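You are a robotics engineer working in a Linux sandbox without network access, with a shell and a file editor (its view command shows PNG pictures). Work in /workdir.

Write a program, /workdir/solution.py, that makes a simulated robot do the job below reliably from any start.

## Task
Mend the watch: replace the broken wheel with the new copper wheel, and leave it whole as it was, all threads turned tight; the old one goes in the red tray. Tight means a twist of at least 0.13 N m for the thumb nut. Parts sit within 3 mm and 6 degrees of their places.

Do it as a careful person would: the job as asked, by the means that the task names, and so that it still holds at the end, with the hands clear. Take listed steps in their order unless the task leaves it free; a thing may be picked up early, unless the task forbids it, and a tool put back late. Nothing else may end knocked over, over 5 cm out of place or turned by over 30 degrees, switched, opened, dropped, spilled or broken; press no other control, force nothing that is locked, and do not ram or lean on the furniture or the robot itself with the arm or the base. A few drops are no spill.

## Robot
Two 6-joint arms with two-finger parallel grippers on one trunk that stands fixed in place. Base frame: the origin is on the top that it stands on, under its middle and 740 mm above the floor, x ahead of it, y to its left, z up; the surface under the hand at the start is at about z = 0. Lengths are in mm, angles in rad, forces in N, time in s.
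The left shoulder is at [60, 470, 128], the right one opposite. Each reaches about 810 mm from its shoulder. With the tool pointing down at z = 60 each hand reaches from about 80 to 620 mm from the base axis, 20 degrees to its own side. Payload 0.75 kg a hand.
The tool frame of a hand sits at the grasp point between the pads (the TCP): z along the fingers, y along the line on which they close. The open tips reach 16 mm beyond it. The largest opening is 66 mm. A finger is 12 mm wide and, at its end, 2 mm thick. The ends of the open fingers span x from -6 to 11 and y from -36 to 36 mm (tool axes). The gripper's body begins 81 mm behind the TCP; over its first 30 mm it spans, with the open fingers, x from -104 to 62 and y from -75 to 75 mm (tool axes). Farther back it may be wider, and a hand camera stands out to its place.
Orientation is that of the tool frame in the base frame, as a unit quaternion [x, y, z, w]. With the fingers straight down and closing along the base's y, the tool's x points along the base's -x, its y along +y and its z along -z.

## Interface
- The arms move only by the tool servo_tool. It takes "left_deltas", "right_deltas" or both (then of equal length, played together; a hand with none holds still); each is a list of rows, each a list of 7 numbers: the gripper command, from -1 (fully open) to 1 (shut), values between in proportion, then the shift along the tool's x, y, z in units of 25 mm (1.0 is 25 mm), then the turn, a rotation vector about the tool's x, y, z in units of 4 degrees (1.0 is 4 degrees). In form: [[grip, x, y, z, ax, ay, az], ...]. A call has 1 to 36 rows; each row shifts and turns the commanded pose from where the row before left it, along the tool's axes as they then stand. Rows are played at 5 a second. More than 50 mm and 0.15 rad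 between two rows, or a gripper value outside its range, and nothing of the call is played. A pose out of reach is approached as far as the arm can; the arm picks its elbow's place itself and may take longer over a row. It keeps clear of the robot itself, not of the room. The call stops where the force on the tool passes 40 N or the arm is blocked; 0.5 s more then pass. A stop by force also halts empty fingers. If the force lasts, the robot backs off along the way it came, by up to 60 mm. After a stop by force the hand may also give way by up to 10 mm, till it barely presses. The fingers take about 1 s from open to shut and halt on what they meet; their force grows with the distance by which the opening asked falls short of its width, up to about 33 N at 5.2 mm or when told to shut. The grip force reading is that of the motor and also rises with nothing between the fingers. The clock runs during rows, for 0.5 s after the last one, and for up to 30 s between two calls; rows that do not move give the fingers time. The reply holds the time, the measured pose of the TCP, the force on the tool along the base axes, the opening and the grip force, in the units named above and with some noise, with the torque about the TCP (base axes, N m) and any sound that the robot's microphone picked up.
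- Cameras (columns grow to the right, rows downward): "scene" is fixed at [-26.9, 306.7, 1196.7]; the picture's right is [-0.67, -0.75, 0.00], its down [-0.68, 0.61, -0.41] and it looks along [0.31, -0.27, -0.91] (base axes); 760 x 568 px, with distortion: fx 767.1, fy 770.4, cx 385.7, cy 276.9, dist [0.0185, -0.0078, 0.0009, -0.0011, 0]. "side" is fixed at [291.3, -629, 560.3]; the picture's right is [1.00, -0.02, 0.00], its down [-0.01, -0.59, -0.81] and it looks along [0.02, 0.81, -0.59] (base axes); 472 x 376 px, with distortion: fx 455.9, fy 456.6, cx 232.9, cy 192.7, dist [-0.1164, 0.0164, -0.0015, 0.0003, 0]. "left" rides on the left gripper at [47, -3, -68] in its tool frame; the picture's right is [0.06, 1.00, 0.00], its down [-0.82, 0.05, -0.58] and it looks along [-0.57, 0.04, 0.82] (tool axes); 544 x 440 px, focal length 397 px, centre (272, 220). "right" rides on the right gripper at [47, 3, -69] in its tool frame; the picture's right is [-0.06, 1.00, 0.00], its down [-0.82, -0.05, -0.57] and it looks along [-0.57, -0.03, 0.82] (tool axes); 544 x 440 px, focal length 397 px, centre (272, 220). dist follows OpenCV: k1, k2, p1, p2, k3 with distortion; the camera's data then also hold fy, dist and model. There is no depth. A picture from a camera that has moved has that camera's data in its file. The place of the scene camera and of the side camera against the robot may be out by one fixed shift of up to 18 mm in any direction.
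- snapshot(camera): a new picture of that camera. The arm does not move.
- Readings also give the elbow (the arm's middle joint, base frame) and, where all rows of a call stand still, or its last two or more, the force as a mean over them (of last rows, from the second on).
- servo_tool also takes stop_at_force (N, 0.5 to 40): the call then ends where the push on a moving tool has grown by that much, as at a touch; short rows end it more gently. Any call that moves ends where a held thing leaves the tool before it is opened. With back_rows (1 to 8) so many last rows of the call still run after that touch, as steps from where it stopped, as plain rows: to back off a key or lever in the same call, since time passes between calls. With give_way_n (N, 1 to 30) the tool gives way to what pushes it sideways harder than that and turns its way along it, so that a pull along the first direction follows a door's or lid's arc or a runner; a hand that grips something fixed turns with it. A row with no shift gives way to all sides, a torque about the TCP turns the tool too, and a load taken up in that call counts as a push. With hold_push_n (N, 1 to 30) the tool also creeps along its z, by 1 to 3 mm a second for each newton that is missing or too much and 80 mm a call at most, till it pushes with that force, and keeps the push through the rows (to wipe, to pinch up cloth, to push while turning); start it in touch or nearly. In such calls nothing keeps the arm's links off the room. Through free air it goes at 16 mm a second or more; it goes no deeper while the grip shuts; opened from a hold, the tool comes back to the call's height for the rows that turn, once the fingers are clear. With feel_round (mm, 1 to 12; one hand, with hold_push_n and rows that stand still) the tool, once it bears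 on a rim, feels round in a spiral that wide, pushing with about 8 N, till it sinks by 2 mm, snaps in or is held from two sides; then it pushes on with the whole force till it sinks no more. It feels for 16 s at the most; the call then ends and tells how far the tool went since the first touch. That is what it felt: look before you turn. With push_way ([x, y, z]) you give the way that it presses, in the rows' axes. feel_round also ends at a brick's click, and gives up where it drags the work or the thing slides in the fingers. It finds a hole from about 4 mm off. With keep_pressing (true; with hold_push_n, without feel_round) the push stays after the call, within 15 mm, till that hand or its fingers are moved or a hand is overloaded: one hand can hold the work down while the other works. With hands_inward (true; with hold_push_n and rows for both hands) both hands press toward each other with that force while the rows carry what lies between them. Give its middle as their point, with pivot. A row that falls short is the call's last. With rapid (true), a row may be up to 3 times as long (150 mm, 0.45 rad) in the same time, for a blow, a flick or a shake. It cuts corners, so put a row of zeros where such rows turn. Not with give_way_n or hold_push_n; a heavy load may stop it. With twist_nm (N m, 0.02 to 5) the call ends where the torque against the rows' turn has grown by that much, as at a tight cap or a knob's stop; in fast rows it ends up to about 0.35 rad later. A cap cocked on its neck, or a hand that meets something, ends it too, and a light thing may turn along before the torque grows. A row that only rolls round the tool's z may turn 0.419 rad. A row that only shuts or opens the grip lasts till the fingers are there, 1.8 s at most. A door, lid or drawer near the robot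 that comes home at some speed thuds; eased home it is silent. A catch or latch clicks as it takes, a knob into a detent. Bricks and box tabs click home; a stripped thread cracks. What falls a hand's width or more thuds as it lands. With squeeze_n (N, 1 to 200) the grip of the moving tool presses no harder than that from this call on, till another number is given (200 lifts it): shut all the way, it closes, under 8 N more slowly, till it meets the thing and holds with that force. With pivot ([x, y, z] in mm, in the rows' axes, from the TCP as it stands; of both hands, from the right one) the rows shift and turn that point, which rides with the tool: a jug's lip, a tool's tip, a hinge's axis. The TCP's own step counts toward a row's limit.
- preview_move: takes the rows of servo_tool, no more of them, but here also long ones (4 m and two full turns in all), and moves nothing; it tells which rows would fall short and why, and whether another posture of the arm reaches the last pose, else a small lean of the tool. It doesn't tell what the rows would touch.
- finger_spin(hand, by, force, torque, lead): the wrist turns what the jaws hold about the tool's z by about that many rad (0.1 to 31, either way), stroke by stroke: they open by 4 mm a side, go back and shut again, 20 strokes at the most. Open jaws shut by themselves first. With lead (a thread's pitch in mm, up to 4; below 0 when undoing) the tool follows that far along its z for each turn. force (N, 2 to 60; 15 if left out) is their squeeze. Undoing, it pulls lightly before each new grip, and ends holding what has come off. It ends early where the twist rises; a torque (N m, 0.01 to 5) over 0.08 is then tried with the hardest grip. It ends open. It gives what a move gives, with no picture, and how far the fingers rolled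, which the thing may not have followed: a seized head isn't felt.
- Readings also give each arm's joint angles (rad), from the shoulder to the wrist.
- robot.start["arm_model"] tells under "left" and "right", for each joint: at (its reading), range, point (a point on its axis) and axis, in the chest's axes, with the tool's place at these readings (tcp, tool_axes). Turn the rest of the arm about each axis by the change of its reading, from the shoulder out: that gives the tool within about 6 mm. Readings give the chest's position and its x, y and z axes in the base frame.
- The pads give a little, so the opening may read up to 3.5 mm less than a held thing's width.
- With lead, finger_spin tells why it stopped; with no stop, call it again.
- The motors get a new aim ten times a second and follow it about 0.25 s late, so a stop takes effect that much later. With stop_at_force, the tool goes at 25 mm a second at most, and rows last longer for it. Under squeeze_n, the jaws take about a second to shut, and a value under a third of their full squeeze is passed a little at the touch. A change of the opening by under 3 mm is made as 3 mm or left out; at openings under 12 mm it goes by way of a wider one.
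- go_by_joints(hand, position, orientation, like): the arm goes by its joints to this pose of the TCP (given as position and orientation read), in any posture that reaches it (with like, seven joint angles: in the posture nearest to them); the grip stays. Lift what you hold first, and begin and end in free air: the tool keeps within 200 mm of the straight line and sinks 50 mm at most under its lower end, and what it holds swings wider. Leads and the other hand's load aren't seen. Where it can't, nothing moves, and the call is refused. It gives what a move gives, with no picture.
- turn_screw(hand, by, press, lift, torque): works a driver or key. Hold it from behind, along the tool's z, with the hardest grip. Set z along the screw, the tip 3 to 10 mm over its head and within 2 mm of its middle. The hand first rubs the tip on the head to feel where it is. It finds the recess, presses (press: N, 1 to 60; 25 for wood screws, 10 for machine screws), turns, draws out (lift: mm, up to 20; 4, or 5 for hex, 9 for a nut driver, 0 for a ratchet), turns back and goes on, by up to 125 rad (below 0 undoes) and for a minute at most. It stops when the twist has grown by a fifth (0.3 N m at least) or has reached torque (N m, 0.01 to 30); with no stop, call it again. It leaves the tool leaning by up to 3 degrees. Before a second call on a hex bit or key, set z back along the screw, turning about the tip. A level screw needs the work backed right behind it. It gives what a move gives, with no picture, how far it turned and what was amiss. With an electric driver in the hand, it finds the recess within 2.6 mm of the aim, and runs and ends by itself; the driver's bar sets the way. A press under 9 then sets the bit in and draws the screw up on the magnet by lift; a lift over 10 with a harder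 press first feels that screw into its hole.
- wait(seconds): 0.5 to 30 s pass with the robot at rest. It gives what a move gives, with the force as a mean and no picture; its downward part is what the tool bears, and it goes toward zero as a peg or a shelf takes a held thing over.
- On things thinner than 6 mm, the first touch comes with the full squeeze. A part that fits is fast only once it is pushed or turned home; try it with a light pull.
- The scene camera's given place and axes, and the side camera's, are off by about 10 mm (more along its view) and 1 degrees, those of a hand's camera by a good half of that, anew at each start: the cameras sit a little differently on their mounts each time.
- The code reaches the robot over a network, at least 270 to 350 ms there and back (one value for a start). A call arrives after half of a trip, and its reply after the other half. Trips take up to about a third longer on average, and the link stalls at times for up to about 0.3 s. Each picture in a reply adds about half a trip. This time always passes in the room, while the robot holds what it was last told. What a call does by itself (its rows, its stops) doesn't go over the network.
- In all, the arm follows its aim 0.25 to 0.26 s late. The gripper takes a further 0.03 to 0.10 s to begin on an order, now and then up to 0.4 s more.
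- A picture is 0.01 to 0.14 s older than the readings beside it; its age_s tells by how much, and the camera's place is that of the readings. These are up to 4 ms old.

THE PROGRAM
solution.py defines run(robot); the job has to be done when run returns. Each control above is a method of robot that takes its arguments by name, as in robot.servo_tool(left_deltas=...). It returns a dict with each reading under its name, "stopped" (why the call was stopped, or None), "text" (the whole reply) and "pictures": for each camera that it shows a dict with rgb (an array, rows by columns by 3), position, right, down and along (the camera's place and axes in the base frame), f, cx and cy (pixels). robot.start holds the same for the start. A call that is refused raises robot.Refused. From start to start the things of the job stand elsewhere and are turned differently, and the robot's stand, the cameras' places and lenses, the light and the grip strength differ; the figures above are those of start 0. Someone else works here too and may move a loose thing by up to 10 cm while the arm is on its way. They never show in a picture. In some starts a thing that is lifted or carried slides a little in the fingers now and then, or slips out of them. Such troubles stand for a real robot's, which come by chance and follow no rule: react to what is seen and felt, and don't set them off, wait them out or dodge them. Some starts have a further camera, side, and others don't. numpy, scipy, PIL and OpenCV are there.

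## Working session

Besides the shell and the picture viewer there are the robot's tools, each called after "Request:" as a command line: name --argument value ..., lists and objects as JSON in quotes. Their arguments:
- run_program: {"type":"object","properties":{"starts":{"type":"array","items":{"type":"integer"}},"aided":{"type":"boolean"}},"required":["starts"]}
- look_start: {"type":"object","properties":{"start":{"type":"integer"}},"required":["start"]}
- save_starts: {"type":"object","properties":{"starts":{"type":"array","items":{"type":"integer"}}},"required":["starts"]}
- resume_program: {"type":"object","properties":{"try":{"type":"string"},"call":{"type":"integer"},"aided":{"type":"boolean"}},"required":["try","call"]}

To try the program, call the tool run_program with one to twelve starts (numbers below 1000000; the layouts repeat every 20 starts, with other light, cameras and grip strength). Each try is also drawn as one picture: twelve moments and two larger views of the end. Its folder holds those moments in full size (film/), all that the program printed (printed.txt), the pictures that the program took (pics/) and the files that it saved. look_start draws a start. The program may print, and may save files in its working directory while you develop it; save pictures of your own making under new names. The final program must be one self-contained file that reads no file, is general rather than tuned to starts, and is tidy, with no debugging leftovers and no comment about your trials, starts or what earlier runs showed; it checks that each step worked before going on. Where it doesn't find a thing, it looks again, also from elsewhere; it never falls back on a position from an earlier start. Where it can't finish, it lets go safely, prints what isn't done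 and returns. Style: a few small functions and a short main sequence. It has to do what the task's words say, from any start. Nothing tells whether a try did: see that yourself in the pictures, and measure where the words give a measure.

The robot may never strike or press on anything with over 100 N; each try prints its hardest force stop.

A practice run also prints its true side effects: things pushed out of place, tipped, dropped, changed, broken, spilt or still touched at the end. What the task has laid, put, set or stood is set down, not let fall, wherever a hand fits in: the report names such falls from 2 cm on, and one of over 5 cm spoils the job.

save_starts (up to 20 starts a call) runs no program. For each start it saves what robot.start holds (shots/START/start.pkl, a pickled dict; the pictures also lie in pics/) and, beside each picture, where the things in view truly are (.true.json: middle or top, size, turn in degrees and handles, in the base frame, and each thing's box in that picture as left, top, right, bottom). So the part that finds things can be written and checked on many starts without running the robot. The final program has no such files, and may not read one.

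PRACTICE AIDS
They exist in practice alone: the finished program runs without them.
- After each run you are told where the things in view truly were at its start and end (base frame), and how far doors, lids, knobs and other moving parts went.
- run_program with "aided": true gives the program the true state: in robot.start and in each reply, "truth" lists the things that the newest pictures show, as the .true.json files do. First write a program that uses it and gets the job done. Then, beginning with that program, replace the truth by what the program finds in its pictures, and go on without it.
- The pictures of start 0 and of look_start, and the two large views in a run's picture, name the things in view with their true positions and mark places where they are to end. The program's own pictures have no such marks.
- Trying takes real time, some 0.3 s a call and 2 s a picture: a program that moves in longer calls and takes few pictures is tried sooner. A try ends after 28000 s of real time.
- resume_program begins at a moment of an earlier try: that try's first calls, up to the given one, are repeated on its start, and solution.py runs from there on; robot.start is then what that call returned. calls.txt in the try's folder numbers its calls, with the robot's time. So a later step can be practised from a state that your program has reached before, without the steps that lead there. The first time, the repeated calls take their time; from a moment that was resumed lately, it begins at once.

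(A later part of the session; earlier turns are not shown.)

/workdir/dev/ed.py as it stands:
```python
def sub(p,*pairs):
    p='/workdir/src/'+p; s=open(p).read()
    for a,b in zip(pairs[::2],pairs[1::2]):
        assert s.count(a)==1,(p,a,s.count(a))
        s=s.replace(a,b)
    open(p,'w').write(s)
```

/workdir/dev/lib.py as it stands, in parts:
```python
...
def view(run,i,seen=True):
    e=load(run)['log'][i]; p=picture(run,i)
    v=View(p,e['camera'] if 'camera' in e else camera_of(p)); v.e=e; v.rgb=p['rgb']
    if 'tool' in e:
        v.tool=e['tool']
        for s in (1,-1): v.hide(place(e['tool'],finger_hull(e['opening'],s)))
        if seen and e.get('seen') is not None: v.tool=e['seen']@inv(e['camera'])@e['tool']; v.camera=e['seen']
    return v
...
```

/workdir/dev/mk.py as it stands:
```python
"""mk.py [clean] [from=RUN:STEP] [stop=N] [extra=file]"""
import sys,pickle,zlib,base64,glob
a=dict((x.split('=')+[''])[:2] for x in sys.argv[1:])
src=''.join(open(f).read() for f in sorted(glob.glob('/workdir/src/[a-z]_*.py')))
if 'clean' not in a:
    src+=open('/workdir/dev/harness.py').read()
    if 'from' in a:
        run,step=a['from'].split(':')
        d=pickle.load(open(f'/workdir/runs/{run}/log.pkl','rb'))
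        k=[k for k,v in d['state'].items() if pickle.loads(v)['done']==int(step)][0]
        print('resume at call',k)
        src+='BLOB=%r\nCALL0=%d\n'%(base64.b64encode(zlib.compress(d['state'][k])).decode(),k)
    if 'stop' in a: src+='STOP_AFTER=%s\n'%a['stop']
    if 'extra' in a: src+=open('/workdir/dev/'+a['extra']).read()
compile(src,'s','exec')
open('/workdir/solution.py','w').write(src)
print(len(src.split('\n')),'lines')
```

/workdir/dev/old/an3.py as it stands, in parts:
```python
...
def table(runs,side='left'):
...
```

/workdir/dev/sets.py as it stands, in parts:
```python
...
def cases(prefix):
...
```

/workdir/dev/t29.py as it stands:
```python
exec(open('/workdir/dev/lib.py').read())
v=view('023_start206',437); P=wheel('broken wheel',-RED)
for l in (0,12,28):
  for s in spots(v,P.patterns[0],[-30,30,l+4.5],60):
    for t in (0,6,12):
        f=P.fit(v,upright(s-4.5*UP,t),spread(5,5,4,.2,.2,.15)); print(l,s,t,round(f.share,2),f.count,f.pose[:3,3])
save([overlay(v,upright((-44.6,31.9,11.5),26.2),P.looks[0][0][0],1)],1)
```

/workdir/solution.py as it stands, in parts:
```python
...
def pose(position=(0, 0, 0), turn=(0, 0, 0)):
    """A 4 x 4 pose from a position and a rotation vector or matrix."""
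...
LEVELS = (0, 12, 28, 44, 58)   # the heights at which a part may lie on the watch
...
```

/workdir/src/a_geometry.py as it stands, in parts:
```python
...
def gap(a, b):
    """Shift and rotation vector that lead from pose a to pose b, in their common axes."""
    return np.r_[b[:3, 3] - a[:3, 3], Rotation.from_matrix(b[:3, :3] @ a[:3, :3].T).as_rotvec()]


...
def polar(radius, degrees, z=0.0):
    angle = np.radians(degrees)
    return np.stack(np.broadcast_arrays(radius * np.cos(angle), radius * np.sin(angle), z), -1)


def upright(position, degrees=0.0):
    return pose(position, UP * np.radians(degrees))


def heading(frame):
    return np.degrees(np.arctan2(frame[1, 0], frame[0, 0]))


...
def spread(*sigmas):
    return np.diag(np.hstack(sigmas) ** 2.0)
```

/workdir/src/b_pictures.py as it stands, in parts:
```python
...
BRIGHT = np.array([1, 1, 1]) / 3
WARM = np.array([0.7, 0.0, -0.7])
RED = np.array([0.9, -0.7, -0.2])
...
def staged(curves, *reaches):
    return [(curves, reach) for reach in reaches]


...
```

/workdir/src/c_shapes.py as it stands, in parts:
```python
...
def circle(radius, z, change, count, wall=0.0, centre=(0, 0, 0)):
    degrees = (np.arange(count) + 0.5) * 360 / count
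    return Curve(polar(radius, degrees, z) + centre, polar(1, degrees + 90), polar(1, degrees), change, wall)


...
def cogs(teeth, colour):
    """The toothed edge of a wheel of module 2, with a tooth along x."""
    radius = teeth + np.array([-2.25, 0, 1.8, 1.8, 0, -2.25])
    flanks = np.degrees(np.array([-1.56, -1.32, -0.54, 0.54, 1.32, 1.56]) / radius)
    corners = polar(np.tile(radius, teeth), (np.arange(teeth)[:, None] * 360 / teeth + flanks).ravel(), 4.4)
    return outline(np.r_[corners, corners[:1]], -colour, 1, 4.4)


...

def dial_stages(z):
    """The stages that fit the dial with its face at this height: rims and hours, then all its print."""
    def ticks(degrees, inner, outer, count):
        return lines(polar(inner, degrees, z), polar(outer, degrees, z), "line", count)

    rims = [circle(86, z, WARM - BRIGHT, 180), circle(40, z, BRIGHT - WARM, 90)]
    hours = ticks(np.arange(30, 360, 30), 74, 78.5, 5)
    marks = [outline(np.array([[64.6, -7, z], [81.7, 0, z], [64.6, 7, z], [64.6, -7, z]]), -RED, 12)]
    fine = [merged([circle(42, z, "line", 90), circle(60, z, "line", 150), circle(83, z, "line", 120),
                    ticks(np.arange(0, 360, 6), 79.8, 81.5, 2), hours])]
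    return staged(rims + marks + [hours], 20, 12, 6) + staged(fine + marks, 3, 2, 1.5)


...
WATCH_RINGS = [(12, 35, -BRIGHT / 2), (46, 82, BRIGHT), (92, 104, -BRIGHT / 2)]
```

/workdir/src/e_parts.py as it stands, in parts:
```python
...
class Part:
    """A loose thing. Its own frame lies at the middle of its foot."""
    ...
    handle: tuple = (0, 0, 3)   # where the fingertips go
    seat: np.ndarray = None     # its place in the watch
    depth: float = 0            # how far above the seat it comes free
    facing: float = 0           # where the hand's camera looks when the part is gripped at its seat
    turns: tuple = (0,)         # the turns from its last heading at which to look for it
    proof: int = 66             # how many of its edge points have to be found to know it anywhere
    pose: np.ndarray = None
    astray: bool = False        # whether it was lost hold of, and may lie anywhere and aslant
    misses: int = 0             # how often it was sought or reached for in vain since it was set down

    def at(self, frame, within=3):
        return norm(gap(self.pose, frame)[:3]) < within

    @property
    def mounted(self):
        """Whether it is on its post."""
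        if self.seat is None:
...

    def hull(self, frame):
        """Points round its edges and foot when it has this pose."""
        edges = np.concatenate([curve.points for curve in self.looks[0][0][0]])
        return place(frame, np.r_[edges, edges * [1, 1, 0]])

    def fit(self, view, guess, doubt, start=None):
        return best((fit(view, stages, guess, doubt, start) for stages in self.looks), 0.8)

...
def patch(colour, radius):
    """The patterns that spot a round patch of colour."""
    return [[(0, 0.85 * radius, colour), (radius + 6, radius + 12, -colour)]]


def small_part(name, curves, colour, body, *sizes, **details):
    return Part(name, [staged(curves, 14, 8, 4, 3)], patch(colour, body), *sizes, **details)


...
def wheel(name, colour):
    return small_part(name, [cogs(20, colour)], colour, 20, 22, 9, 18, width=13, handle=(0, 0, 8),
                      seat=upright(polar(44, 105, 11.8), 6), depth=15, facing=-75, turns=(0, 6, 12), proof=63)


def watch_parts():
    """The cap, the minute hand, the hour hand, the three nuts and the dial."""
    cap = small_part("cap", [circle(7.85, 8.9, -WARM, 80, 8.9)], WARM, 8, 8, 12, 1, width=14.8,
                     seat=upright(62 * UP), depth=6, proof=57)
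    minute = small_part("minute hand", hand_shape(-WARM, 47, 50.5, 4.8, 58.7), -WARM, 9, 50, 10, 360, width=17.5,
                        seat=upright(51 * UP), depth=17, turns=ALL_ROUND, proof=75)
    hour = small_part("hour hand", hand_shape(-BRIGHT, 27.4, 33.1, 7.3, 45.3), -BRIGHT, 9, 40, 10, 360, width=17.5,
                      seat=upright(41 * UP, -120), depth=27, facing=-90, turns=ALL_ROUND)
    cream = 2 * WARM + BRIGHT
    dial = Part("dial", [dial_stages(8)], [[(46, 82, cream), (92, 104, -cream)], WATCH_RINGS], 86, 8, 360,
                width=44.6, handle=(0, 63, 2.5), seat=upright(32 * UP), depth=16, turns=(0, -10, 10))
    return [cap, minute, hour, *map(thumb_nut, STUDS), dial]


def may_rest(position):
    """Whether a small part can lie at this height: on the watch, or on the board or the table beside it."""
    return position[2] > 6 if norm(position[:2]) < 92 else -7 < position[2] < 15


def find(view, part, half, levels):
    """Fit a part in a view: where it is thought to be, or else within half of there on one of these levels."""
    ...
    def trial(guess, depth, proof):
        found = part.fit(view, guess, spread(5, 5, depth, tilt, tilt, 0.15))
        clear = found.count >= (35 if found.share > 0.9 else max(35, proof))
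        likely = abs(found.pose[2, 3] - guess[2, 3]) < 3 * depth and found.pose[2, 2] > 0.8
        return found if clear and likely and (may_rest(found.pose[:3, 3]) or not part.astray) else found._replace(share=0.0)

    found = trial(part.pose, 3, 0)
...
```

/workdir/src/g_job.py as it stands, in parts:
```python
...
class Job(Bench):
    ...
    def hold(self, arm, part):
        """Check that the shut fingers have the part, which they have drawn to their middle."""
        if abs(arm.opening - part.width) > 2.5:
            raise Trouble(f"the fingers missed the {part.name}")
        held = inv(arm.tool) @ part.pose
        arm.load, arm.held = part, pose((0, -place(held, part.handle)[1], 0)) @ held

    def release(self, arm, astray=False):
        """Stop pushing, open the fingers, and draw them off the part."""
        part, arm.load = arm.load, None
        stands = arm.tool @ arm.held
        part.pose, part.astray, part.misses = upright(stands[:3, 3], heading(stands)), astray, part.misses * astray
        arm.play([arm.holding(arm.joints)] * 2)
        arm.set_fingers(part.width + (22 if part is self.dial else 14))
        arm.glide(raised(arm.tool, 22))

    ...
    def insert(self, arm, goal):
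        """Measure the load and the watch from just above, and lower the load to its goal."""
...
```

View /workdir/v/c.png

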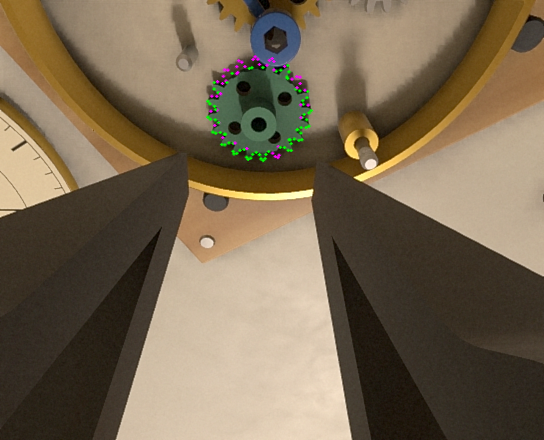

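```bash
cd /workdir; python3 - <<'EOF'
import sys; sys.path.insert(0,'/workdir/dev')
from ed import sub
sub('e_parts.py',
'''    return small_part(name, [cogs(20, colour)], colour, 20, 22, 9, 18, width=13, handle=(0, 0, 8),
                      seat=upright(polar(44, 105, 11.8), 6), depth=15, facing=-75, turns=(0, 6, 12), proof=63)''',
'''    """Its teeth only draw a fit in from nearby; from farther off it is first fitted as a plain disc."""
    teeth, disc = [cogs(20, colour)], [circle(20, 4.4, -colour, 80, 4.4)]
    looks = [staged(teeth, 14, 8, 4, 3), staged(disc, 14, 10) + staged(teeth, 8, 4, 3)]
    return Part(name, looks, patch(colour, 20), 22, 9, 18, width=13, handle=(0, 0, 8),
                seat=upright(polar(44, 105, 11.8), 6), depth=15, facing=-75, turns=(0, 6, 12), proof=63)''')
EOF
python3 dev/t29.py | grep -E "^(12|0|28) \[-(47|53|41)"
cat > dev/t30.py <<'EOF'
exec(open('/workdir/dev/lib.py').read()); exec(open('/workdir/dev/sets.py').read())
rng=np.random.default_rng(0)
C=[c for c in cases('022') if c['kind']=='find' and 'wheel' in c['name'] and c['ok']]
res={1:[],2:[]}
for c in C:
    v=view(c['run'],c['i']); P=wheel(c['name'],RED if 'copper' in c['name'] else -RED); L=P.looks
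    for k in range(3):
        g=upright(c['pose'][:3,3]+rng.normal(size=3)*[2.5,2.5,2],heading(c['pose'])+rng.normal()*3)
        for n in (1,2):
            P.looks=L[:n]; f=P.fit(v,g,spread(5,5,3,.015,.015,.15)); res[n].append((f.share,norm(gap(f.pose,c['pose'])[:2])))
for n in res:
    a=np.array(res[n]); print(n,len(a),(a[:,0]>.6).mean(),((a[:,0]>.5)&(a[:,1]>2)).mean())
EOF
python3 dev/t30.py
```

```text
0 [-53.   38.    4.5] 0 0.31 37 [-48.18  34.79   0.26]
0 [-53.   38.    4.5] 6 0.62 75 [-45.45  32.45   9.35]
0 [-53.   38.    4.5] 12 0.65 78 [-45.85  32.65   8.43]
12 [-47.   35.   16.5] 0 0.32 38 [-47.85  33.84  10.21]
12 [-47.   35.   16.5] 6 0.64 77 [-44.63  31.81  11.64]
12 [-47.   35.   16.5] 12 0.44 53 [-44.07  31.99  12.86]
28 [-41.   29.   32.5] 0 0.32 38 [-43.62  29.47  22.24]
28 [-41.   29.   32.5] 6 0.61 73 [-44.08  31.51  13.07]
28 [-41.   29.   32.5] 12 0.61 73 [-44.17  31.59  12.84]
1 222 0.6756756756756757 0.0
2 222 0.9504504504504504 0.0
```

```bash
cd /workdir; python3 - <<'EOF'
import sys; sys.path.insert(0,'/workdir/dev')
from ed import sub
sub('e_parts.py',
'''def may_rest(position):
    """Whether a small part can lie at this height: on the watch, or on the board or the table beside it."""
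    return position[2] > 6 if norm(position[:2]) < 92 else -7 < position[2] < 15


''','',
'''    def hull(self, frame):''','''    def may_rest(self, frame):
        """Whether it can lie so: fairly level, and on the watch, or else on the board or the table."""
        out = norm(frame[:2, 3])
        return frame[2, 2] > 0.8 and (6 if out < 92 else -7) < frame[2, 3] < (75 if out < 85 + self.radius else 15)

    def hull(self, frame):''',
'''        likely = abs(found.pose[2, 3] - guess[2, 3]) < 3 * depth and found.pose[2, 2] > 0.8
        return found if clear and likely and (may_rest(found.pose[:3, 3]) or not part.astray) else found._replace(share=0.0)
''','''        likely = abs(found.pose[2, 3] - guess[2, 3]) < 3 * depth and (part.may_rest(found.pose) or not part.astray)
        return found if clear and likely else found._replace(share=0.0)
''',
'since it was set down','since it was last held')
sub('g_job.py',
'''        part.pose, part.astray, part.misses = upright(stands[:3, 3], heading(stands)), astray, part.misses * astray
''','''        part.pose, part.astray = upright(stands[:3, 3], heading(stands)), astray
''',
'''        arm.load, arm.held = part, pose(''','''        part.misses = 0
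        arm.load, arm.held = part, pose(''')
EOF
sed -i 's/dev\/t29.py//' /dev/null; cat > dev/t29.py <<'EOF'
exec(open('/workdir/dev/lib.py').read())
for run,idx,name,c in [('201',169,'minute hand',(0,0)),('216',94,'minute hand',(-110,-30)),('206',341,'thumb nut',(25,-40)),('206',437,'broken wheel',(-30,30)),('208',489,'dial',(0,0)),('204',464,'dial',(0,0)),('210',435,'dial',(0,0))]:
    v=view('023_start'+run,idx); W=watch_parts(); P={x.name:x for x in W+[wheel('broken wheel',-RED)]}[name]; P.astray=True
    P.pose=upright((c[0],c[1],0),0)
    print(run,idx,name,find(v,P,115 if name=='dial' else 60,LEVELS),P.pose[:3,3],heading(P.pose))
EOF
python3 dev/t29.py; python3 dev/mk.py; python3 -m pyflakes solution.py 2>&1 | head
```

```text
201 169 minute hand True [ 0.39 -0.07 55.12] -0.676400277178169
216 94 minute hand True [-138.91  -30.19   -2.21] 119.99858889824532
206 341 thumb nut True [ 15.16 -15.01  15.72] -0.0018204377111360865
206 437 broken wheel True [-45.85  32.65   8.43] 7.96942786814585
208 489 dial True [-30.57  88.43  29.82] 2.560691920983186
204 464 dial False [0. 0. 0.] 0.0
210 435 dial True [-2.17 12.91 48.83] -0.004265098391573157
1430 lines
python3.13: No module named pyflakes
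sed: couldn't edit /dev/null: not a regular file
```

```bash
cd /workdir; cat > dev/t31.py <<'EOF'
exec(open('/workdir/dev/lib.py').read()); exec(open('/workdir/dev/sets.py').read())
C=[c for c in cases('023') if c['kind']=='find' and c['name']=='dial' and c['true'] is not None and ('search' in c['tag'] or 'glimpses' in c['tag'])]
for c in C:
    v=view(c['run'],c['i']); out=[]
    for n in (0,1):
        P=watch_parts()[-1]; P.astray=True
        if n: P.looks=P.looks+[staged(P.looks[0][0][0][:2],40,24,12)+P.looks[0][1:]]
        gl='glimpses' in c['tag']
        P.pose=upright((0,0,0),0) if gl else upright(c['true'][:3,3]*[1,1,0]+[3,-8,0],heading(c['true'])+2)
        ok=find(v,P,115 if gl else 60,LEVELS); out.append('%s %s %.0f'%(ok,np.round(P.pose[:3,3]),heading(P.pose)))
    print(c['run'][-3:],c['i'],c['true'][:3,3].round(),round(heading(c['true'])),'|',' | '.join(out))
EOF
python3 dev/t31.py
```

```text
200 415 [-1.  2. 49.] 0 | True [-2.  3. 48.] -0 | True [-2.  3. 48.] -0
200 417 [-1.  2. 49.] 0 | False [ 2. -6.  0.] 2 | False [ 2. -6.  0.] 2
201 515 [-1.  4. 49.] 0 | True [-1.  5. 49.] -0 | True [-1.  5. 49.] -0
201 517 [-1.  4. 49.] 0 | False [ 2. -4.  0.] 2 | False [ 2. -4.  0.] 2
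202 376 [ 1.  1. 32.] 0 | True [-0.  1. 31.] 0 | True [-0.  1. 31.] 0
202 378 [ 1.  1. 32.] 0 | True [-0.  1. 31.] -0 | True [-0.  1. 31.] -0
202 382 [ 1.  1. 32.] 0 | True [ 0.  1. 32.] -0 | True [ 0.  1. 32.] -0
202 385 [ 1.  1. 32.] 0 | False [ 4. -7.  0.] 2 | True [-0.  1. 32.] -0
202 387 [ 1.  1. 32.] 0 | False [ 4. -7.  0.] 2 | False [ 4. -7.  0.] 2
203 435 [-1.  7. 49.] 0 | True [-2.  9. 49.] -1 | True [-2.  9. 49.] -1
203 437 [-1.  7. 49.] 0 | False [ 2. -1.  0.] 2 | False [ 2. -1.  0.] 2
204 455 [-1. 18. 44.] 2 | False [ 2. 10.  0.] 4 | False [ 2. 10.  0.] 4
204 457 [-1. 18. 44.] 2 | False [ 2. 10.  0.] 4 | True [-2. 19. 44.] 4
204 461 [-1. 18. 44.] 2 | False [0. 0. 0.] 0 | True [-2. 18. 45.] 4
204 464 [-1. 18. 44.] 2 | False [0. 0. 0.] 0 | True [-2. 18. 45.] 4
204 467 [-1. 18. 44.] 2 | False [ 2. 10.  0.] 4 | False [ 2. 10.  0.] 4
204 469 [-1. 18. 44.] 2 | False [ 2. 10.  0.] 4 | False [ 2. 10.  0.] 4
204 477 [-10.  20.  45.] 8 | False [-7. 12.  0.] 10 | False [-7. 12.  0.] 10
204 479 [-10.  20.  45.] 8 | False [-7. 12.  0.] 10 | False [-7. 12.  0.] 10
206 381 [ 4. 76. 34.] -2 | True [ 3. 76. 35.] -2 | True [ 3. 76. 35.] -2
206 385 [ 4. 76. 34.] -2 | False [ 7. 68.  0.] 0 | False [ 7. 68.  0.] 0
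208 483 [-31.  90.  29.] 0 | False [-28.  82.   0.] 2 | False [-28.  82.   0.] 2
208 485 [-31.  90.  29.] 0 | False [-28.  82.   0.] 2 | False [-28.  82.   0.] 2
208 489 [-31.  90.  29.] 0 | True [-31.  88.  30.] 3 | True [-31.  88.  30.] 3
208 493 [-31.  90.  29.] 0 | False [-28.  82.   0.] 2 | True [-30.  88.  30.] 3
208 495 [-31.  90.  29.] 0 | False [-28.  82.   0.] 2 | False [-28.  82.   0.] 2
210 435 [-2. 13. 49.] 0 | True [-2. 13. 49.] -0 | True [-2. 13. 49.] -0
210 440 [-2. 13. 49.] 0 | False [1. 5. 0.] 2 | False [1. 5. 0.] 2
211 467 [ 0.  0. 32.] 0 | False [ 3. -8.  0.] 2 | False [ 3. -8.  0.] 2
211 469 [ 0.  0. 32.] 0 | False [ 3. -8.  0.] 2 | False [ 3. -8.  0.] 2
211 473 [ 0.  0. 32.] 0 | True [ 3. 75. 35.] 0 | True [ 3. 75. 35.] 0
211 477 [ 0.  0. 32.] 0 | False [ 3. -8.  0.] 2 | False [ 3. -8.  0.] 2
211 479 [ 0.  0. 32.] 0 | False [ 3. -8.  0.] 2 | False [ 3. -8.  0.] 2
213 372 [-0.  6. 49.] 0 | False [ 3. -2.  0.] 2 | True [-1.  8. 49.] -0
213 374 [-0.  6. 49.] 0 | False [ 3. -2.  0.] 2 | True [-1.  8. 49.] -0
213 378 [-0.  6. 49.] 0 | True [-1.  8. 49.] -0 | True [-1.  8. 49.] -0
213 381 [-0.  6. 49.] 0 | False [ 3. -2.  0.] 2 | True [-1.  8. 49.] -0
213 383 [-0.  6. 49.] 0 | False [ 3. -2.  0.] 2 | False [ 3. -2.  0.] 2
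216 347 [10. 87. 29.] -3 | True [10. 85. 29.] -3 | True [10. 85. 29.] -3
216 352 [10. 87. 29.] -3 | False [13. 79.  0.] -1 | False [13. 79.  0.] -1
```

```bash
cd /workdir; python3 - <<'EOF'
import sys; sys.path.insert(0,'/workdir/dev')
from ed import sub
sub('c_shapes.py',
'''def dial_stages(z):
    """The stages that fit the dial with its face at this height: rims and hours, then all its print."""
''','''def dial_rims(z):
    return [circle(86, z, WARM - BRIGHT, 180), circle(40, z, BRIGHT - WARM, 90)]


def dial_stages(z):
    """The stages that fit the dial with its face at this height: rims and hours, then all its print."""
''',
'''    rims = [circle(86, z, WARM - BRIGHT, 180), circle(40, z, BRIGHT - WARM, 90)]
''','',
'''staged(rims + marks + [hours]''','''staged(dial_rims(z) + marks + [hours]''')
sub('e_parts.py',
'''    dial = Part("dial", [dial_stages(8)], [[(46, 82, cream), (92, 104, -cream)], WATCH_RINGS], 86, 8, 360,
''','''    dial = Part("dial", [dial_stages(8), staged(dial_rims(8), 40, 24, 12) + dial_stages(8)[1:]],
                [[(46, 82, cream), (92, 104, -cream)], WATCH_RINGS], 86, 8, 360,
''')
EOF
python3 dev/t29.py | tail -3; python3 dev/mk.py
```

```text
208 489 dial True [-30.57  88.43  29.82] 2.560691920983186
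204 464 dial True [-1.86 18.39 44.58] 4.197784680917828
210 435 dial True [-2.22 12.91 48.94] -0.010685061204704504
1434 lines
```

Request:
run_program --starts '[300,301,302,304,306,309,310,313,315,316,318,319]' --aided true

```text
start 300: the program ran to its end; ended at 1710 s after 712 calls; force stops 0; side effects: none; picture: runs/024_start300/film.png
truly, at the start (base frame, mm): brass centre wheel middle [318.0, 60.0, 27.0], turned -90.0 degrees; copper wheel middle [145.0, -134.0, 9.0], turned -156.0 degrees; small steel wheel middle [298.0, 25.0, 21.0], turned 71.0 degrees; dial ring middle [318.0, 60.0, 36.0], turned -90.0 degrees; short hour hand middle [309.0, 44.0, 46.0], turned 150.0 degrees; long minute hand middle [343.0, 60.0, 56.0], turned -90.0 degrees; thumb nut middle [354.0, -2.0, 45.0], turned -90.0 degrees; thumb nut middle [354.0, 122.0, 45.0], turned -90.0 degrees; thumb nut middle [246.0, 60.0, 45.0], turned -90.0 degrees; centre cap middle [318.0, 60.0, 68.0], turned -90.0 degrees; broken wheel middle [307.0, 103.0, 21.0], turned -66.0 degrees; watch scrap top [321.0, -151.0, 4.0], turned 2.0 degrees; red tray middle [321.0, -151.0, 10.0], turned 2.0 degrees; watch case middle [358.0, 60.0, 38.0], turned -90.0 degrees; leaflet middle [621.0, 91.0, 133.0], turned -87.0 degrees; green plug middle [407.0, 518.0, 6.0], turned -90.0 degrees
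truly, at the end (base frame, mm): brass centre wheel middle [317.0, 60.0, 27.0], turned -91.0 degrees; copper wheel middle [306.0, 102.0, 21.0], turned 131.0 degrees; small steel wheel middle [297.0, 25.0, 21.0], turned 71.0 degrees; dial ring middle [317.0, 59.0, 36.0], turned -91.0 degrees; short hour hand middle [309.0, 43.0, 46.0], turned 152.0 degrees; long minute hand middle [342.0, 59.0, 56.0], turned -91.0 degrees; thumb nut middle [353.0, -3.0, 45.0], turned 138.0 degrees; thumb nut middle [353.0, 122.0, 45.0], turned 20.0 degrees; thumb nut middle [245.0, 60.0, 45.0], turned 144.0 degrees; centre cap middle [317.0, 60.0, 68.0], turned -92.0 degrees; broken wheel middle [325.0, -148.0, 13.0], turned 12.0 degrees; watch scrap top [323.0, -148.0, 4.0], turned 3.0 degrees; green lead middle [286.0, 540.0, 2.0]; green plug middle [407.0, 518.0, 6.0], turned -90.0 degrees; green plug middle [407.0, 562.0, 6.0], turned -90.0 degrees; green plug middle [407.0, 603.0, 6.0], turned -90.0 degrees

start 301: the program ran to its end; ended at 1568 s after 658 calls; force stops 0; side effects: none; picture: runs/024_start301/film.png
truly, at the start (base frame, mm): brass centre wheel middle [318.0, -40.0, 27.0], turned -90.0 degrees; copper wheel middle [295.0, -345.0, 9.0], turned -26.0 degrees; small steel wheel middle [298.0, -75.0, 21.0], turned 71.0 degrees; dial pillar middle [354.0, 22.0, 22.0], turned -90.0 degrees; dial ring middle [318.0, -40.0, 36.0], turned -90.0 degrees; short hour hand middle [309.0, -56.0, 46.0], turned 150.0 degrees; long minute hand middle [343.0, -40.0, 56.0], turned -90.0 degrees; thumb nut middle [354.0, -102.0, 45.0], turned -90.0 degrees; thumb nut middle [354.0, 22.0, 45.0], turned -90.0 degrees; thumb nut middle [246.0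, -40.0, 45.0], turned -90.0 degrees; centre cap middle [318.0, -40.0, 68.0], turned -90.0 degrees; broken wheel middle [307.0, 3.0, 21.0], turned -66.0 degrees; watch scrap top [342.0, -245.0, 4.0], turned 4.0 degrees; watch case middle [358.0, -40.0, 38.0], turned -90.0 degrees; red tray middle [342.0, -245.0, 10.0], turned 4.0 degrees; leaflet middle [615.0, -65.0, 133.0], turned -88.0 degrees
truly, at the end (base frame, mm): brass centre wheel middle [318.0, -40.0, 27.0], turned -90.0 degrees; copper wheel middle [307.0, 2.0, 21.0], turned -102.0 degrees; small steel wheel middle [298.0, -75.0, 21.0], turned 71.0 degrees; dial pillar middle [354.0, 22.0, 22.0], turned -90.0 degrees; dial ring middle [318.0, -40.0, 36.0], turned -90.0 degrees; short hour hand middle [309.0, -56.0, 46.0], turned 150.0 degrees; long minute hand middle [343.0, -40.0, 56.0], turned -90.0 degrees; thumb nut middle [354.0, -103.0, 45.0], turned 160.0 degrees; thumb nut middle [354.0, 22.0, 45.0], turned 19.0 degrees; thumb nut middle [246.0, -40.0, 45.0], turned 32.0 degrees; centre cap middle [318.0, -40.0, 68.0], turned -90.0 degrees; broken wheel middle [346.0, -243.0, 13.0], turned 9.0 degrees; watch scrap top [343.0, -244.0, 4.0], turned 5.0 degrees; green lead middle [286.0, 440.0, 2.0]; green lead middle [286.0, 525.0, 2.0]; green plug middle [407.0, 462.0, 6.0], turned -90.0 degrees

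start 302: the program ran to its end; ended at 2018 s after 846 calls; force stops 0; side effects: none; picture: runs/024_start302/film.png
truly, at the start (base frame, mm): brass centre wheel middle [368.0, 10.0, 27.0], turned -90.0 degrees; copper wheel middle [278.0, -196.0, 9.0], turned 112.0 degrees; small steel wheel middle [348.0, -25.0, 21.0], turned 71.0 degrees; dial ring middle [368.0, 10.0, 36.0], turned -90.0 degrees; short hour hand middle [359.0, -6.0, 46.0], turned 150.0 degrees; long minute hand middle [393.0, 10.0, 56.0], turned -90.0 degrees; thumb nut middle [404.0, -52.0, 45.0], turned -90.0 degrees; thumb nut middle [404.0, 73.0, 45.0], turned -90.0 degrees; thumb nut middle [296.0, 10.0, 45.0], turned -90.0 degrees; centre cap middle [368.0, 10.0, 68.0], turned -90.0 degrees; broken wheel middle [357.0, 53.0, 21.0], turned -66.0 degrees; watch scrap top [437.0, -167.0, 4.0], turned 30.0 degrees; watch case middle [408.0, 10.0, 38.0], turned -90.0 degrees; red tray middle [437.0, -167.0, 10.0], turned 30.0 degrees; leaflet middle [656.0, -17.0, 133.0], turned -89.0 degrees; green plug middle [457.0, 468.0, 6.0], turned -90.0 degrees
truly, at the end (base frame, mm): brass centre wheel middle [367.0, 9.0, 27.0], turned -90.0 degrees; copper wheel middle [356.0, 52.0, 21.0], turned 42.0 degrees; small steel wheel middle [347.0, -25.0, 21.0], turned 71.0 degrees; dial ring middle [367.0, 10.0, 36.0], turned -90.0 degrees; short hour hand middle [358.0, -7.0, 46.0], turned 150.0 degrees; long minute hand middle [392.0, 10.0, 56.0], turned -90.0 degrees; thumb nut middle [403.0, -53.0, 45.0], turned 164.0 degrees; thumb nut middle [404.0, 72.0, 45.0], turned 28.0 degrees; thumb nut middle [295.0, 10.0, 45.0], turned 142.0 degrees; centre cap middle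 [367.0, 10.0, 68.0], turned -91.0 degrees; broken wheel middle [442.0, -167.0, 13.0], turned -2.0 degrees; watch scrap top [439.0, -165.0, 4.0], turned 30.0 degrees; green lead middle [336.0, 490.0, 2.0]; green lead middle [336.0, 575.0, 2.0]; green plug middle [457.0, 468.0, 6.0], turned -90.0 degrees; green plug middle [457.0, 512.0, 6.0], turned -90.0 degrees
Trouble: the dial slipped out of the fingers
Trouble: the broken wheel lies out of the right arm's reach
Trouble: the dial slipped out of the fingers
Trouble: the dial slipped out of the fingers
Trouble: something is in the way of the left hand

start 304: the program ran to its end; ended at 1910 s after 792 calls; force stops 0; side effects: none; picture: runs/024_start304/film.png
truly, at the start (base frame, mm): brass centre wheel middle [368.0, 60.0, 27.0], turned -90.0 degrees; copper wheel middle [270.0, -157.0, 9.0], turned -91.0 degrees; small steel wheel middle [348.0, 25.0, 21.0], turned 71.0 degrees; dial ring middle [368.0, 60.0, 36.0], turned -90.0 degrees; short hour hand middle [359.0, 44.0, 46.0], turned 150.0 degrees; long minute hand middle [393.0, 60.0, 56.0], turned -90.0 degrees; thumb nut middle [404.0, -2.0, 45.0], turned -90.0 degrees; thumb nut middle [404.0, 122.0, 45.0], turned -90.0 degrees; thumb nut middle [296.0, 60.0, 45.0], turned -90.0 degrees; centre cap middle [368.0, 60.0, 68.0], turned -90.0 degrees; broken wheel middle [357.0, 103.0, 21.0], turned -66.0 degrees; watch scrap top [404.0, -121.0, 4.0], turned 68.0 degrees; red tray middle [404.0, -121.0, 10.0], turned 68.0 degrees; watch case middle [408.0, 60.0, 38.0], turned -90.0 degrees; leaflet middle [670.0, 55.0, 133.0], turned -93.0 degrees; green plug middle [457.0, 518.0, 6.0], turned -90.0 degrees
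truly, at the end (base frame, mm): brass centre wheel middle [368.0, 59.0, 27.0], turned -90.0 degrees; copper wheel middle [356.0, 102.0, 21.0], turned -174.0 degrees; small steel wheel middle [348.0, 25.0, 21.0], turned 71.0 degrees; dial ring middle [368.0, 59.0, 36.0], turned -90.0 degrees; short hour hand middle [359.0, 43.0, 46.0], turned 150.0 degrees; long minute hand middle [393.0, 59.0, 56.0], turned -90.0 degrees; thumb nut middle [404.0, -3.0, 45.0], turned 138.0 degrees; thumb nut middle [404.0, 122.0, 45.0], turned 30.0 degrees; thumb nut middle [296.0, 59.0, 45.0], turned 139.0 degrees; centre cap middle [368.0, 59.0, 68.0], turned -90.0 degrees; broken wheel middle [408.0, -120.0, 13.0], turned 21.0 degrees; watch scrap top [404.0, -121.0, 4.0], turned 68.0 degrees; green lead middle [336.0, 540.0, 2.0]; green plug middle [457.0, 518.0, 6.0], turned -90.0 degrees; green lead middle [336.0, 625.0, 2.0]; green plug middle [457.0, 562.0, 6.0], turned -90.0 degrees
Trouble: something is in the way of the right hand

start 306: the program ran to its end; ended at 1686 s after 742 calls; force stops 0; side effects: none; picture: runs/024_start306/film.png
truly, at the start (base frame, mm): brass centre wheel middle [368.0, 60.0, 27.0], turned -90.0 degrees; copper wheel middle [331.0, -104.0, 9.0], turned -159.0 degrees; small steel wheel middle [348.0, 25.0, 21.0], turned 71.0 degrees; dial ring middle [368.0, 60.0, 36.0], turned -90.0 degrees; short hour hand middle [359.0, 44.0, 46.0], turned 150.0 degrees; long minute hand middle [393.0, 60.0, 56.0], turned -90.0 degrees; thumb nut middle [404.0, -2.0, 45.0], turned -90.0 degrees; thumb nut middle [404.0, 123.0, 45.0], turned -90.0 degrees; thumb nut middle [296.0, 60.0, 45.0], turned -90.0 degrees;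 centre cap middle [368.0, 60.0, 68.0], turned -90.0 degrees; broken wheel middle [357.0, 103.0, 21.0], turned -66.0 degrees; watch scrap top [455.0, -103.0, 4.0], turned 171.0 degrees; watch case middle [408.0, 60.0, 38.0], turned -90.0 degrees; red tray middle [455.0, -103.0, 10.0], turned 171.0 degrees; green plug middle [457.0, 518.0, 6.0], turned -90.0 degrees; leaflet middle [654.0, 1.0, 133.0], turned -89.0 degrees
truly, at the end (base frame, mm): brass centre wheel middle [367.0, 61.0, 27.0], turned -91.0 degrees; copper wheel middle [357.0, 103.0, 21.0], turned 131.0 degrees; small steel wheel middle [347.0, 26.0, 21.0], turned 70.0 degrees; dial ring middle [368.0, 60.0, 36.0], turned -91.0 degrees; short hour hand middle [218.0, 120.0, 5.0], turned -119.0 degrees; long minute hand middle [212.0, -28.0, 5.0], turned -91.0 degrees; thumb nut middle [128.0, 29.0, 5.0], turned -16.0 degrees; thumb nut middle [404.0, 123.0, 45.0], turned 26.0 degrees; thumb nut middle [295.0, 62.0, 45.0], turned 136.0 degrees; centre cap middle [271.0, 207.0, 6.0], turned -91.0 degrees; broken wheel middle [458.0, -104.0, 13.0], turned 22.0 degrees; watch scrap top [456.0, -101.0, 4.0], turned 171.0 degrees; watch case middle [407.0, 60.0, 38.0], turned -91.0 degrees; red tray middle [456.0, -101.0, 10.0], turned 171.0 degrees
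Trouble: the dial slipped out of the fingers
Trouble: something is in the way of the left hand
Trouble: something is in the way of the left hand
Trouble: something is in the way of the left hand
Trouble: something is in the way of the left hand
Trouble: something is in the way of the left hand
Not done: screw on thumb nut
Not done: put on hour hand
Not done: put on minute hand
Not done: put on cap
Not done: withdraw

start 309: the program ran to its end; ended at 1681 s after 694 calls; force stops 0; side effects: none; picture: runs/024_start309/film.png
truly, at the start (base frame, mm): brass centre wheel middle [318.0, -40.0, 27.0], turned -90.0 degrees; copper wheel middle [167.0, -148.0, 9.0], turned -21.0 degrees; small steel wheel middle [298.0, -75.0, 21.0], turned 71.0 degrees; dial ring middle [318.0, -40.0, 36.0], turned -90.0 degrees; short hour hand middle [309.0, -56.0, 46.0], turned 150.0 degrees; long minute hand middle [343.0, -40.0, 56.0], turned -90.0 degrees; thumb nut middle [354.0, -102.0, 45.0], turned -90.0 degrees; thumb nut middle [354.0, 22.0, 45.0], turned -90.0 degrees; thumb nut middle [246.0, -40.0, 45.0], turned -90.0 degrees; centre cap middle [318.0, -40.0, 68.0], turned -90.0 degrees; broken wheel middle [307.0, 3.0, 21.0], turned -66.0 degrees; watch scrap top [322.0, -250.0, 4.0], turned 95.0 degrees; watch case middle [358.0, -40.0, 38.0], turned -90.0 degrees; red tray middle [322.0, -250.0, 10.0], turned 95.0 degrees; leaflet middle [611.0, -71.0, 133.0], turned -93.0 degrees
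truly, at the end (base frame, mm): brass centre wheel middle [318.0, -39.0, 27.0], turned -91.0 degrees; copper wheel middle [307.0, 3.0, 21.0], turned -103.0 degrees; small steel wheel middle [298.0, -74.0, 21.0], turned 71.0 degrees; dial ring middle [318.0, -40.0, 36.0], turned -91.0 degrees; short hour hand middle [308.0, -56.0, 46.0], turned 150.0 degrees; long minute hand middle [343.0, -40.0, 56.0], turned -90.0 degrees; thumb nut middle [353.0, -102.0, 45.0], turned 156.0 degrees; thumb nut middle [354.0, 23.0, 45.0], turned 14.0 degrees; thumb nut middle [246.0, -39.0, 45.0], turned 19.0 degrees; centre cap middle [318.0, -39.0, 68.0], turned -89.0 degrees; broken wheel middle [327.0, -249.0, 13.0], turned 9.0 degrees; watch scrap top [323.0, -249.0, 4.0], turned 95.0 degrees; green plug middle [407.0, 503.0, 6.0], turned -90.0 degrees; green plug middle [407.0, 547.0, 6.0], turned -90.0 degrees; blue plug middle [407.0, 588.0, 6.0], turned -90.0 degrees; blue plug middle [407.0, 632.0, 6.0], turned -90.0 degrees

start 310: the program ran to its end; ended at 1575 s after 661 calls; force stops 0; side effects: none; picture: runs/024_start310/film.png
truly, at the start (base frame, mm): brass centre wheel middle [318.0, 10.0, 27.0], turned -90.0 degrees; copper wheel middle [369.0, -126.0, 9.0], turned 108.0 degrees; small steel wheel middle [298.0, -25.0, 21.0], turned 71.0 degrees; dial ring middle [318.0, 10.0, 36.0], turned -90.0 degrees; short hour hand middle [309.0, -6.0, 46.0], turned 150.0 degrees; long minute hand middle [343.0, 10.0, 56.0], turned -90.0 degrees; thumb nut middle [354.0, -52.0, 45.0], turned -90.0 degrees; thumb nut middle [354.0, 72.0, 45.0], turned -90.0 degrees; thumb nut middle [246.0, 10.0, 45.0], turned -90.0 degrees; centre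 cap middle [318.0, 10.0, 68.0], turned -90.0 degrees; broken wheel middle [307.0, 53.0, 21.0], turned -66.0 degrees; watch scrap top [378.0, -290.0, 4.0], turned -90.0 degrees; watch case middle [358.0, 10.0, 38.0], turned -90.0 degrees; leaflet middle [617.0, 79.0, 133.0], turned -88.0 degrees; red tray middle [378.0, -290.0, 10.0], turned -90.0 degrees
truly, at the end (base frame, mm): brass centre wheel middle [318.0, 10.0, 27.0], turned -90.0 degrees; copper wheel middle [307.0, 52.0, 21.0], turned 42.0 degrees; small steel wheel middle [297.0, -25.0, 21.0], turned 71.0 degrees; dial ring middle [318.0, 10.0, 36.0], turned -90.0 degrees; short hour hand middle [308.0, -6.0, 46.0], turned 149.0 degrees; long minute hand middle [343.0, 10.0, 56.0], turned -91.0 degrees; thumb nut middle [354.0, -53.0, 45.0], turned 168.0 degrees; thumb nut middle [354.0, 72.0, 45.0], turned 35.0 degrees; thumb nut middle [246.0, 10.0, 45.0], turned 161.0 degrees; centre cap middle [318.0, 10.0, 68.0], turned -91.0 degrees; broken wheel middle [385.0, -290.0, 13.0], turned 10.0 degrees; watch scrap top [380.0, -289.0, 4.0], turned -90.0 degrees; green lead middle [286.0, 490.0, 2.0]; green plug middle [407.0, 468.0, 6.0], turned -90.0 degrees; green plug middle [407.0, 512.0, 6.0], turned -90.0 degrees; red tray middle [380.0, -289.0, 10.0], turned -90.0 degrees

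start 313: the program ran to its end; ended at 1618 s after 694 calls; force stops 0; side effects: none; picture: runs/024_start313/film.png
truly, at the start (base frame, mm): brass centre wheel middle [318.0, 60.0, 27.0], turned -90.0 degrees; copper wheel middle [332.0, -76.0, 9.0], turned -5.0 degrees; small steel wheel middle [298.0, 25.0, 21.0], turned 71.0 degrees; dial ring middle [318.0, 60.0, 36.0], turned -90.0 degrees; short hour hand middle [309.0, 44.0, 46.0], turned 150.0 degrees; long minute hand middle [343.0, 60.0, 56.0], turned -90.0 degrees; thumb nut middle [354.0, -2.0, 45.0], turned -90.0 degrees; thumb nut middle [354.0, 122.0, 45.0], turned -90.0 degrees; thumb nut middle [246.0, 60.0, 45.0], turned -90.0 degrees; centre cap middle [318.0, 60.0, 68.0], turned -90.0 degrees; broken wheel middle [307.0, 103.0, 21.0], turned -66.0 degrees; watch scrap top [278.0, -206.0, 4.0], turned -70.0 degrees; red tray middle [278.0, -206.0, 10.0], turned -70.0 degrees; watch case middle [358.0, 60.0, 38.0], turned -90.0 degrees; leaflet middle [609.0, 74.0, 133.0], turned -88.0 degrees
truly, at the end (base frame, mm): brass centre wheel middle [319.0, 60.0, 27.0], turned -91.0 degrees; copper wheel middle [307.0, 102.0, 21.0], turned -84.0 degrees; small steel wheel middle [299.0, 25.0, 21.0], turned 70.0 degrees; dial ring middle [319.0, 59.0, 36.0], turned -90.0 degrees; short hour hand middle [309.0, 44.0, 46.0], turned 150.0 degrees; long minute hand middle [343.0, 60.0, 56.0], turned -90.0 degrees; thumb nut middle [355.0, -2.0, 45.0], turned 165.0 degrees; thumb nut middle [354.0, 122.0, 45.0], turned 40.0 degrees; thumb nut middle [246.0, 59.0, 45.0], turned 173.0 degrees; centre cap middle [318.0, 60.0, 68.0], turned -89.0 degrees; broken wheel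 middle [283.0, -204.0, 13.0], turned 11.0 degrees; watch scrap top [279.0, -205.0, 4.0], turned -70.0 degrees; red tray middle [279.0, -205.0, 10.0], turned -70.0 degrees; watch case middle [358.0, 60.0, 38.0], turned -90.0 degrees

start 315: the program ran to its end; ended at 1677 s after 702 calls; force stops 0; side effects: none; picture: runs/024_start315/film.png
truly, at the start (base frame, mm): brass centre wheel middle [318.0, 60.0, 27.0], turned -90.0 degrees; copper wheel middle [279.0, -90.0, 9.0], turned -174.0 degrees; small steel wheel middle [298.0, 25.0, 21.0], turned 71.0 degrees; dial ring middle [318.0, 60.0, 36.0], turned -90.0 degrees; short hour hand middle [309.0, 44.0, 46.0], turned 150.0 degrees; long minute hand middle [343.0, 60.0, 56.0], turned -90.0 degrees; thumb nut middle [354.0, -2.0, 45.0], turned -90.0 degrees; thumb nut middle [354.0, 122.0, 45.0], turned -90.0 degrees; thumb nut middle [246.0, 60.0, 45.0], turned -90.0 degrees; centre cap middle [318.0, 60.0, 68.0], turned -90.0 degrees; broken wheel middle [307.0, 103.0, 21.0], turned -66.0 degrees; watch scrap top [378.0, -240.0, 4.0], turned -90.0 degrees; watch case middle [358.0, 60.0, 38.0], turned -90.0 degrees; red tray middle [378.0, -240.0, 10.0], turned -90.0 degrees; leaflet middle [628.0, 91.0, 133.0], turned -88.0 degrees; green plug middle [407.0, 518.0, 6.0], turned -90.0 degrees
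truly, at the end (base frame, mm): brass centre wheel middle [318.0, 59.0, 27.0], turned -90.0 degrees; copper wheel middle [306.0, 101.0, 21.0], turned 115.0 degrees; small steel wheel middle [298.0, 24.0, 21.0], turned 71.0 degrees; dial ring middle [318.0, 58.0, 36.0], turned -90.0 degrees; short hour hand middle [309.0, 43.0, 46.0], turned 150.0 degrees; long minute hand middle [343.0, 59.0, 56.0], turned -90.0 degrees; thumb nut middle [354.0, -3.0, 45.0], turned 148.0 degrees; thumb nut middle [354.0, 121.0, 45.0], turned 13.0 degrees; thumb nut middle [246.0, 59.0, 45.0], turned 160.0 degrees; centre cap middle [318.0, 59.0, 68.0], turned -90.0 degrees; broken wheel middle [388.0, -239.0, 13.0], turned 12.0 degrees; watch scrap top [382.0, -237.0, 4.0], turned -89.0 degrees; green lead middle [286.0, 540.0, 2.0]; green plug middle [407.0, 518.0, 6.0], turned -90.0 degrees; green plug middle [407.0, 562.0, 6.0], turned -90.0 degrees; green plug middle [407.0, 603.0, 6.0], turned -90.0 degrees

start 316: the program ran to its end; ended at 1216 s after 559 calls; force stops 0; side effects: none; picture: runs/024_start316/film.png
truly, at the start (base frame, mm): brass centre wheel middle [368.0, 60.0, 27.0], turned -90.0 degrees; copper wheel middle [320.0, -231.0, 9.0], turned -120.0 degrees; small steel wheel middle [348.0, 25.0, 21.0], turned 71.0 degrees; dial ring middle [368.0, 60.0, 36.0], turned -90.0 degrees; short hour hand middle [359.0, 44.0, 46.0], turned 150.0 degrees; long minute hand middle [393.0, 60.0, 56.0], turned -90.0 degrees; thumb nut middle [404.0, -2.0, 45.0], turned -90.0 degrees; thumb nut middle [404.0, 122.0, 45.0], turned -90.0 degrees; thumb nut middle [296.0, 60.0, 45.0], turned -90.0 degrees; centre cap middle [368.0, 60.0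, 68.0], turned -90.0 degrees; broken wheel middle [357.0, 103.0, 21.0], turned -66.0 degrees; watch scrap top [389.0, -122.0, 4.0], turned -113.0 degrees; red tray middle [389.0, -122.0, 10.0], turned -113.0 degrees; watch case middle [408.0, 60.0, 38.0], turned -90.0 degrees; leaflet middle [661.0, 56.0, 133.0], turned -88.0 degrees; green plug middle [457.0, 518.0, 6.0], turned -90.0 degrees
truly, at the end (base frame, mm): brass centre wheel middle [367.0, 60.0, 27.0], turned -91.0 degrees; copper wheel middle [356.0, 103.0, 21.0], turned 168.0 degrees; small steel wheel middle [347.0, 26.0, 21.0], turned 71.0 degrees; dial pillar middle [403.0, -2.0, 22.0], turned -90.0 degrees; dial pillar middle [404.0, 123.0, 22.0], turned -90.0 degrees; dial pillar middle [295.0, 61.0, 22.0], turned -90.0 degrees; dial ring middle [370.0, 275.0, 4.0], turned -90.0 degrees; short hour hand middle [217.0, 130.0, 5.0], turned -119.0 degrees; long minute hand middle [212.0, -21.0, 5.0], turned -90.0 degrees; thumb nut middle [290.0, -89.0, 5.0], turned -137.0 degrees; thumb nut middle [253.0, 248.0, 5.0], turned -14.0 degrees; thumb nut middle [160.0, 61.0, 5.0], turned 0.0 degrees; centre cap middle [268.0, 207.0, 6.0], turned -90.0 degrees; broken wheel middle [393.0, -121.0, 13.0], turned 11.0 degrees; watch scrap top [390.0, -121.0, 4.0], turned -113.0 degrees; green plug middle [457.0, 518.0, 6.0], turned -90.0 degrees
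Trouble: the dial slipped out of the fingers
Trouble: the watch is not where it was
Trouble: the watch is not where it was
Trouble: the dial slipped out of the fingers
Trouble: the watch is not where it was
Not done: put on dial
Not done: screw on thumb nut
Not done: screw on thumb nut
Not done: screw on thumb nut
Not done: put on hour hand
Not done: put on minute hand
Not done: put on cap
Not done: withdraw

start 318: the program ran to its end; ended at 1696 s after 689 calls; force stops 0; side effects: none; picture: runs/024_start318/film.png
truly, at the start (base frame, mm): brass centre wheel middle [368.0, 60.0, 27.0], turned -90.0 degrees; copper wheel middle [183.0, 30.0, 9.0], turned -143.0 degrees; small steel wheel middle [348.0, 25.0, 21.0], turned 71.0 degrees; dial ring middle [368.0, 60.0, 36.0], turned -90.0 degrees; short hour hand middle [359.0, 44.0, 46.0], turned 150.0 degrees; long minute hand middle [393.0, 60.0, 56.0], turned -90.0 degrees; thumb nut middle [404.0, -2.0, 45.0], turned -90.0 degrees; thumb nut middle [404.0, 123.0, 45.0], turned -90.0 degrees; thumb nut middle [296.0, 60.0, 45.0], turned -90.0 degrees; centre cap middle [368.0, 60.0, 68.0], turned -90.0 degrees; broken wheel middle [357.0, 103.0, 21.0], turned -66.0 degrees; watch scrap top [374.0, -155.0, 4.0], turned 58.0 degrees; red tray middle [374.0, -155.0, 10.0], turned 58.0 degrees; watch case middle [408.0, 60.0, 38.0], turned -90.0 degrees; leaflet middle [677.0, 32.0, 133.0], turned -92.0 degrees
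truly, at the end (base frame, mm): brass centre wheel middle [368.0, 59.0, 27.0], turned -90.0 degrees; copper wheel middle [357.0, 101.0, 21.0], turned 131.0 degrees; small steel wheel middle [348.0, 24.0, 21.0], turned 71.0 degrees; dial ring middle [368.0, 58.0, 36.0], turned -90.0 degrees; short hour hand middle [359.0, 43.0, 46.0], turned 150.0 degrees; long minute hand middle [393.0, 59.0, 56.0], turned -90.0 degrees; thumb nut middle [404.0, -3.0, 45.0], turned 121.0 degrees; thumb nut middle [404.0, 121.0, 45.0], turned 26.0 degrees; thumb nut middle [296.0, 59.0, 45.0], turned 160.0 degrees; centre cap middle [368.0, 59.0, 68.0], turned -90.0 degrees; broken wheel middle [378.0, -155.0, 13.0], turned 20.0 degrees; watch scrap top [374.0, -155.0, 4.0], turned 58.0 degrees; red tray middle [374.0, -155.0, 10.0], turned 58.0 degrees

start 319: the program ran to its end; ended at 1898 s after 770 calls; force stops 0; side effects: none; picture: runs/024_start319/film.png
truly, at the start (base frame, mm): brass centre wheel middle [368.0, 60.0, 27.0], turned -90.0 degrees; copper wheel middle [224.0, -6.0, 9.0], turned 107.0 degrees; small steel wheel middle [348.0, 25.0, 21.0], turned 71.0 degrees; dial ring middle [368.0, 60.0, 36.0], turned -90.0 degrees; short hour hand middle [359.0, 44.0, 46.0], turned 150.0 degrees; long minute hand middle [393.0, 60.0, 56.0], turned -90.0 degrees; thumb nut middle [404.0, -2.0, 45.0], turned -90.0 degrees; thumb nut middle [404.0, 123.0, 45.0], turned -90.0 degrees; thumb nut middle [296.0, 60.0, 45.0], turned -90.0 degrees; centre cap middle [368.0, 60.0, 68.0], turned -90.0 degrees; broken wheel middle [357.0, 103.0, 21.0], turned -66.0 degrees; watch scrap top [347.0, -146.0, 4.0], turned 23.0 degrees; red tray middle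 [347.0, -146.0, 10.0], turned 23.0 degrees; watch case middle [408.0, 60.0, 38.0], turned -90.0 degrees; leaflet middle [659.0, 98.0, 133.0], turned -89.0 degrees
truly, at the end (base frame, mm): brass centre wheel middle [368.0, 59.0, 27.0], turned -90.0 degrees; copper wheel middle [356.0, 102.0, 21.0], turned 42.0 degrees; small steel wheel middle [348.0, 25.0, 21.0], turned 71.0 degrees; dial ring middle [368.0, 59.0, 36.0], turned -90.0 degrees; short hour hand middle [359.0, 43.0, 46.0], turned 151.0 degrees; long minute hand middle [393.0, 59.0, 56.0], turned -90.0 degrees; thumb nut middle [405.0, -3.0, 45.0], turned -134.0 degrees; thumb nut middle [404.0, 122.0, 45.0], turned 93.0 degrees; thumb nut middle [296.0, 59.0, 45.0], turned 151.0 degrees; centre cap middle [368.0, 59.0, 68.0], turned -90.0 degrees; broken wheel middle [351.0, -143.0, 13.0], turned 12.0 degrees; watch scrap top [348.0, -145.0, 4.0], turned 23.0 degrees; green lead middle [336.0, 540.0, 2.0]; green plug middle [457.0, 518.0, 6.0], turned -90.0 degrees; green lead middle [336.0, 625.0, 2.0]; green plug middle [457.0, 562.0, 6.0], turned -90.0 degrees
Trouble: something is in the way of the right hand
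```

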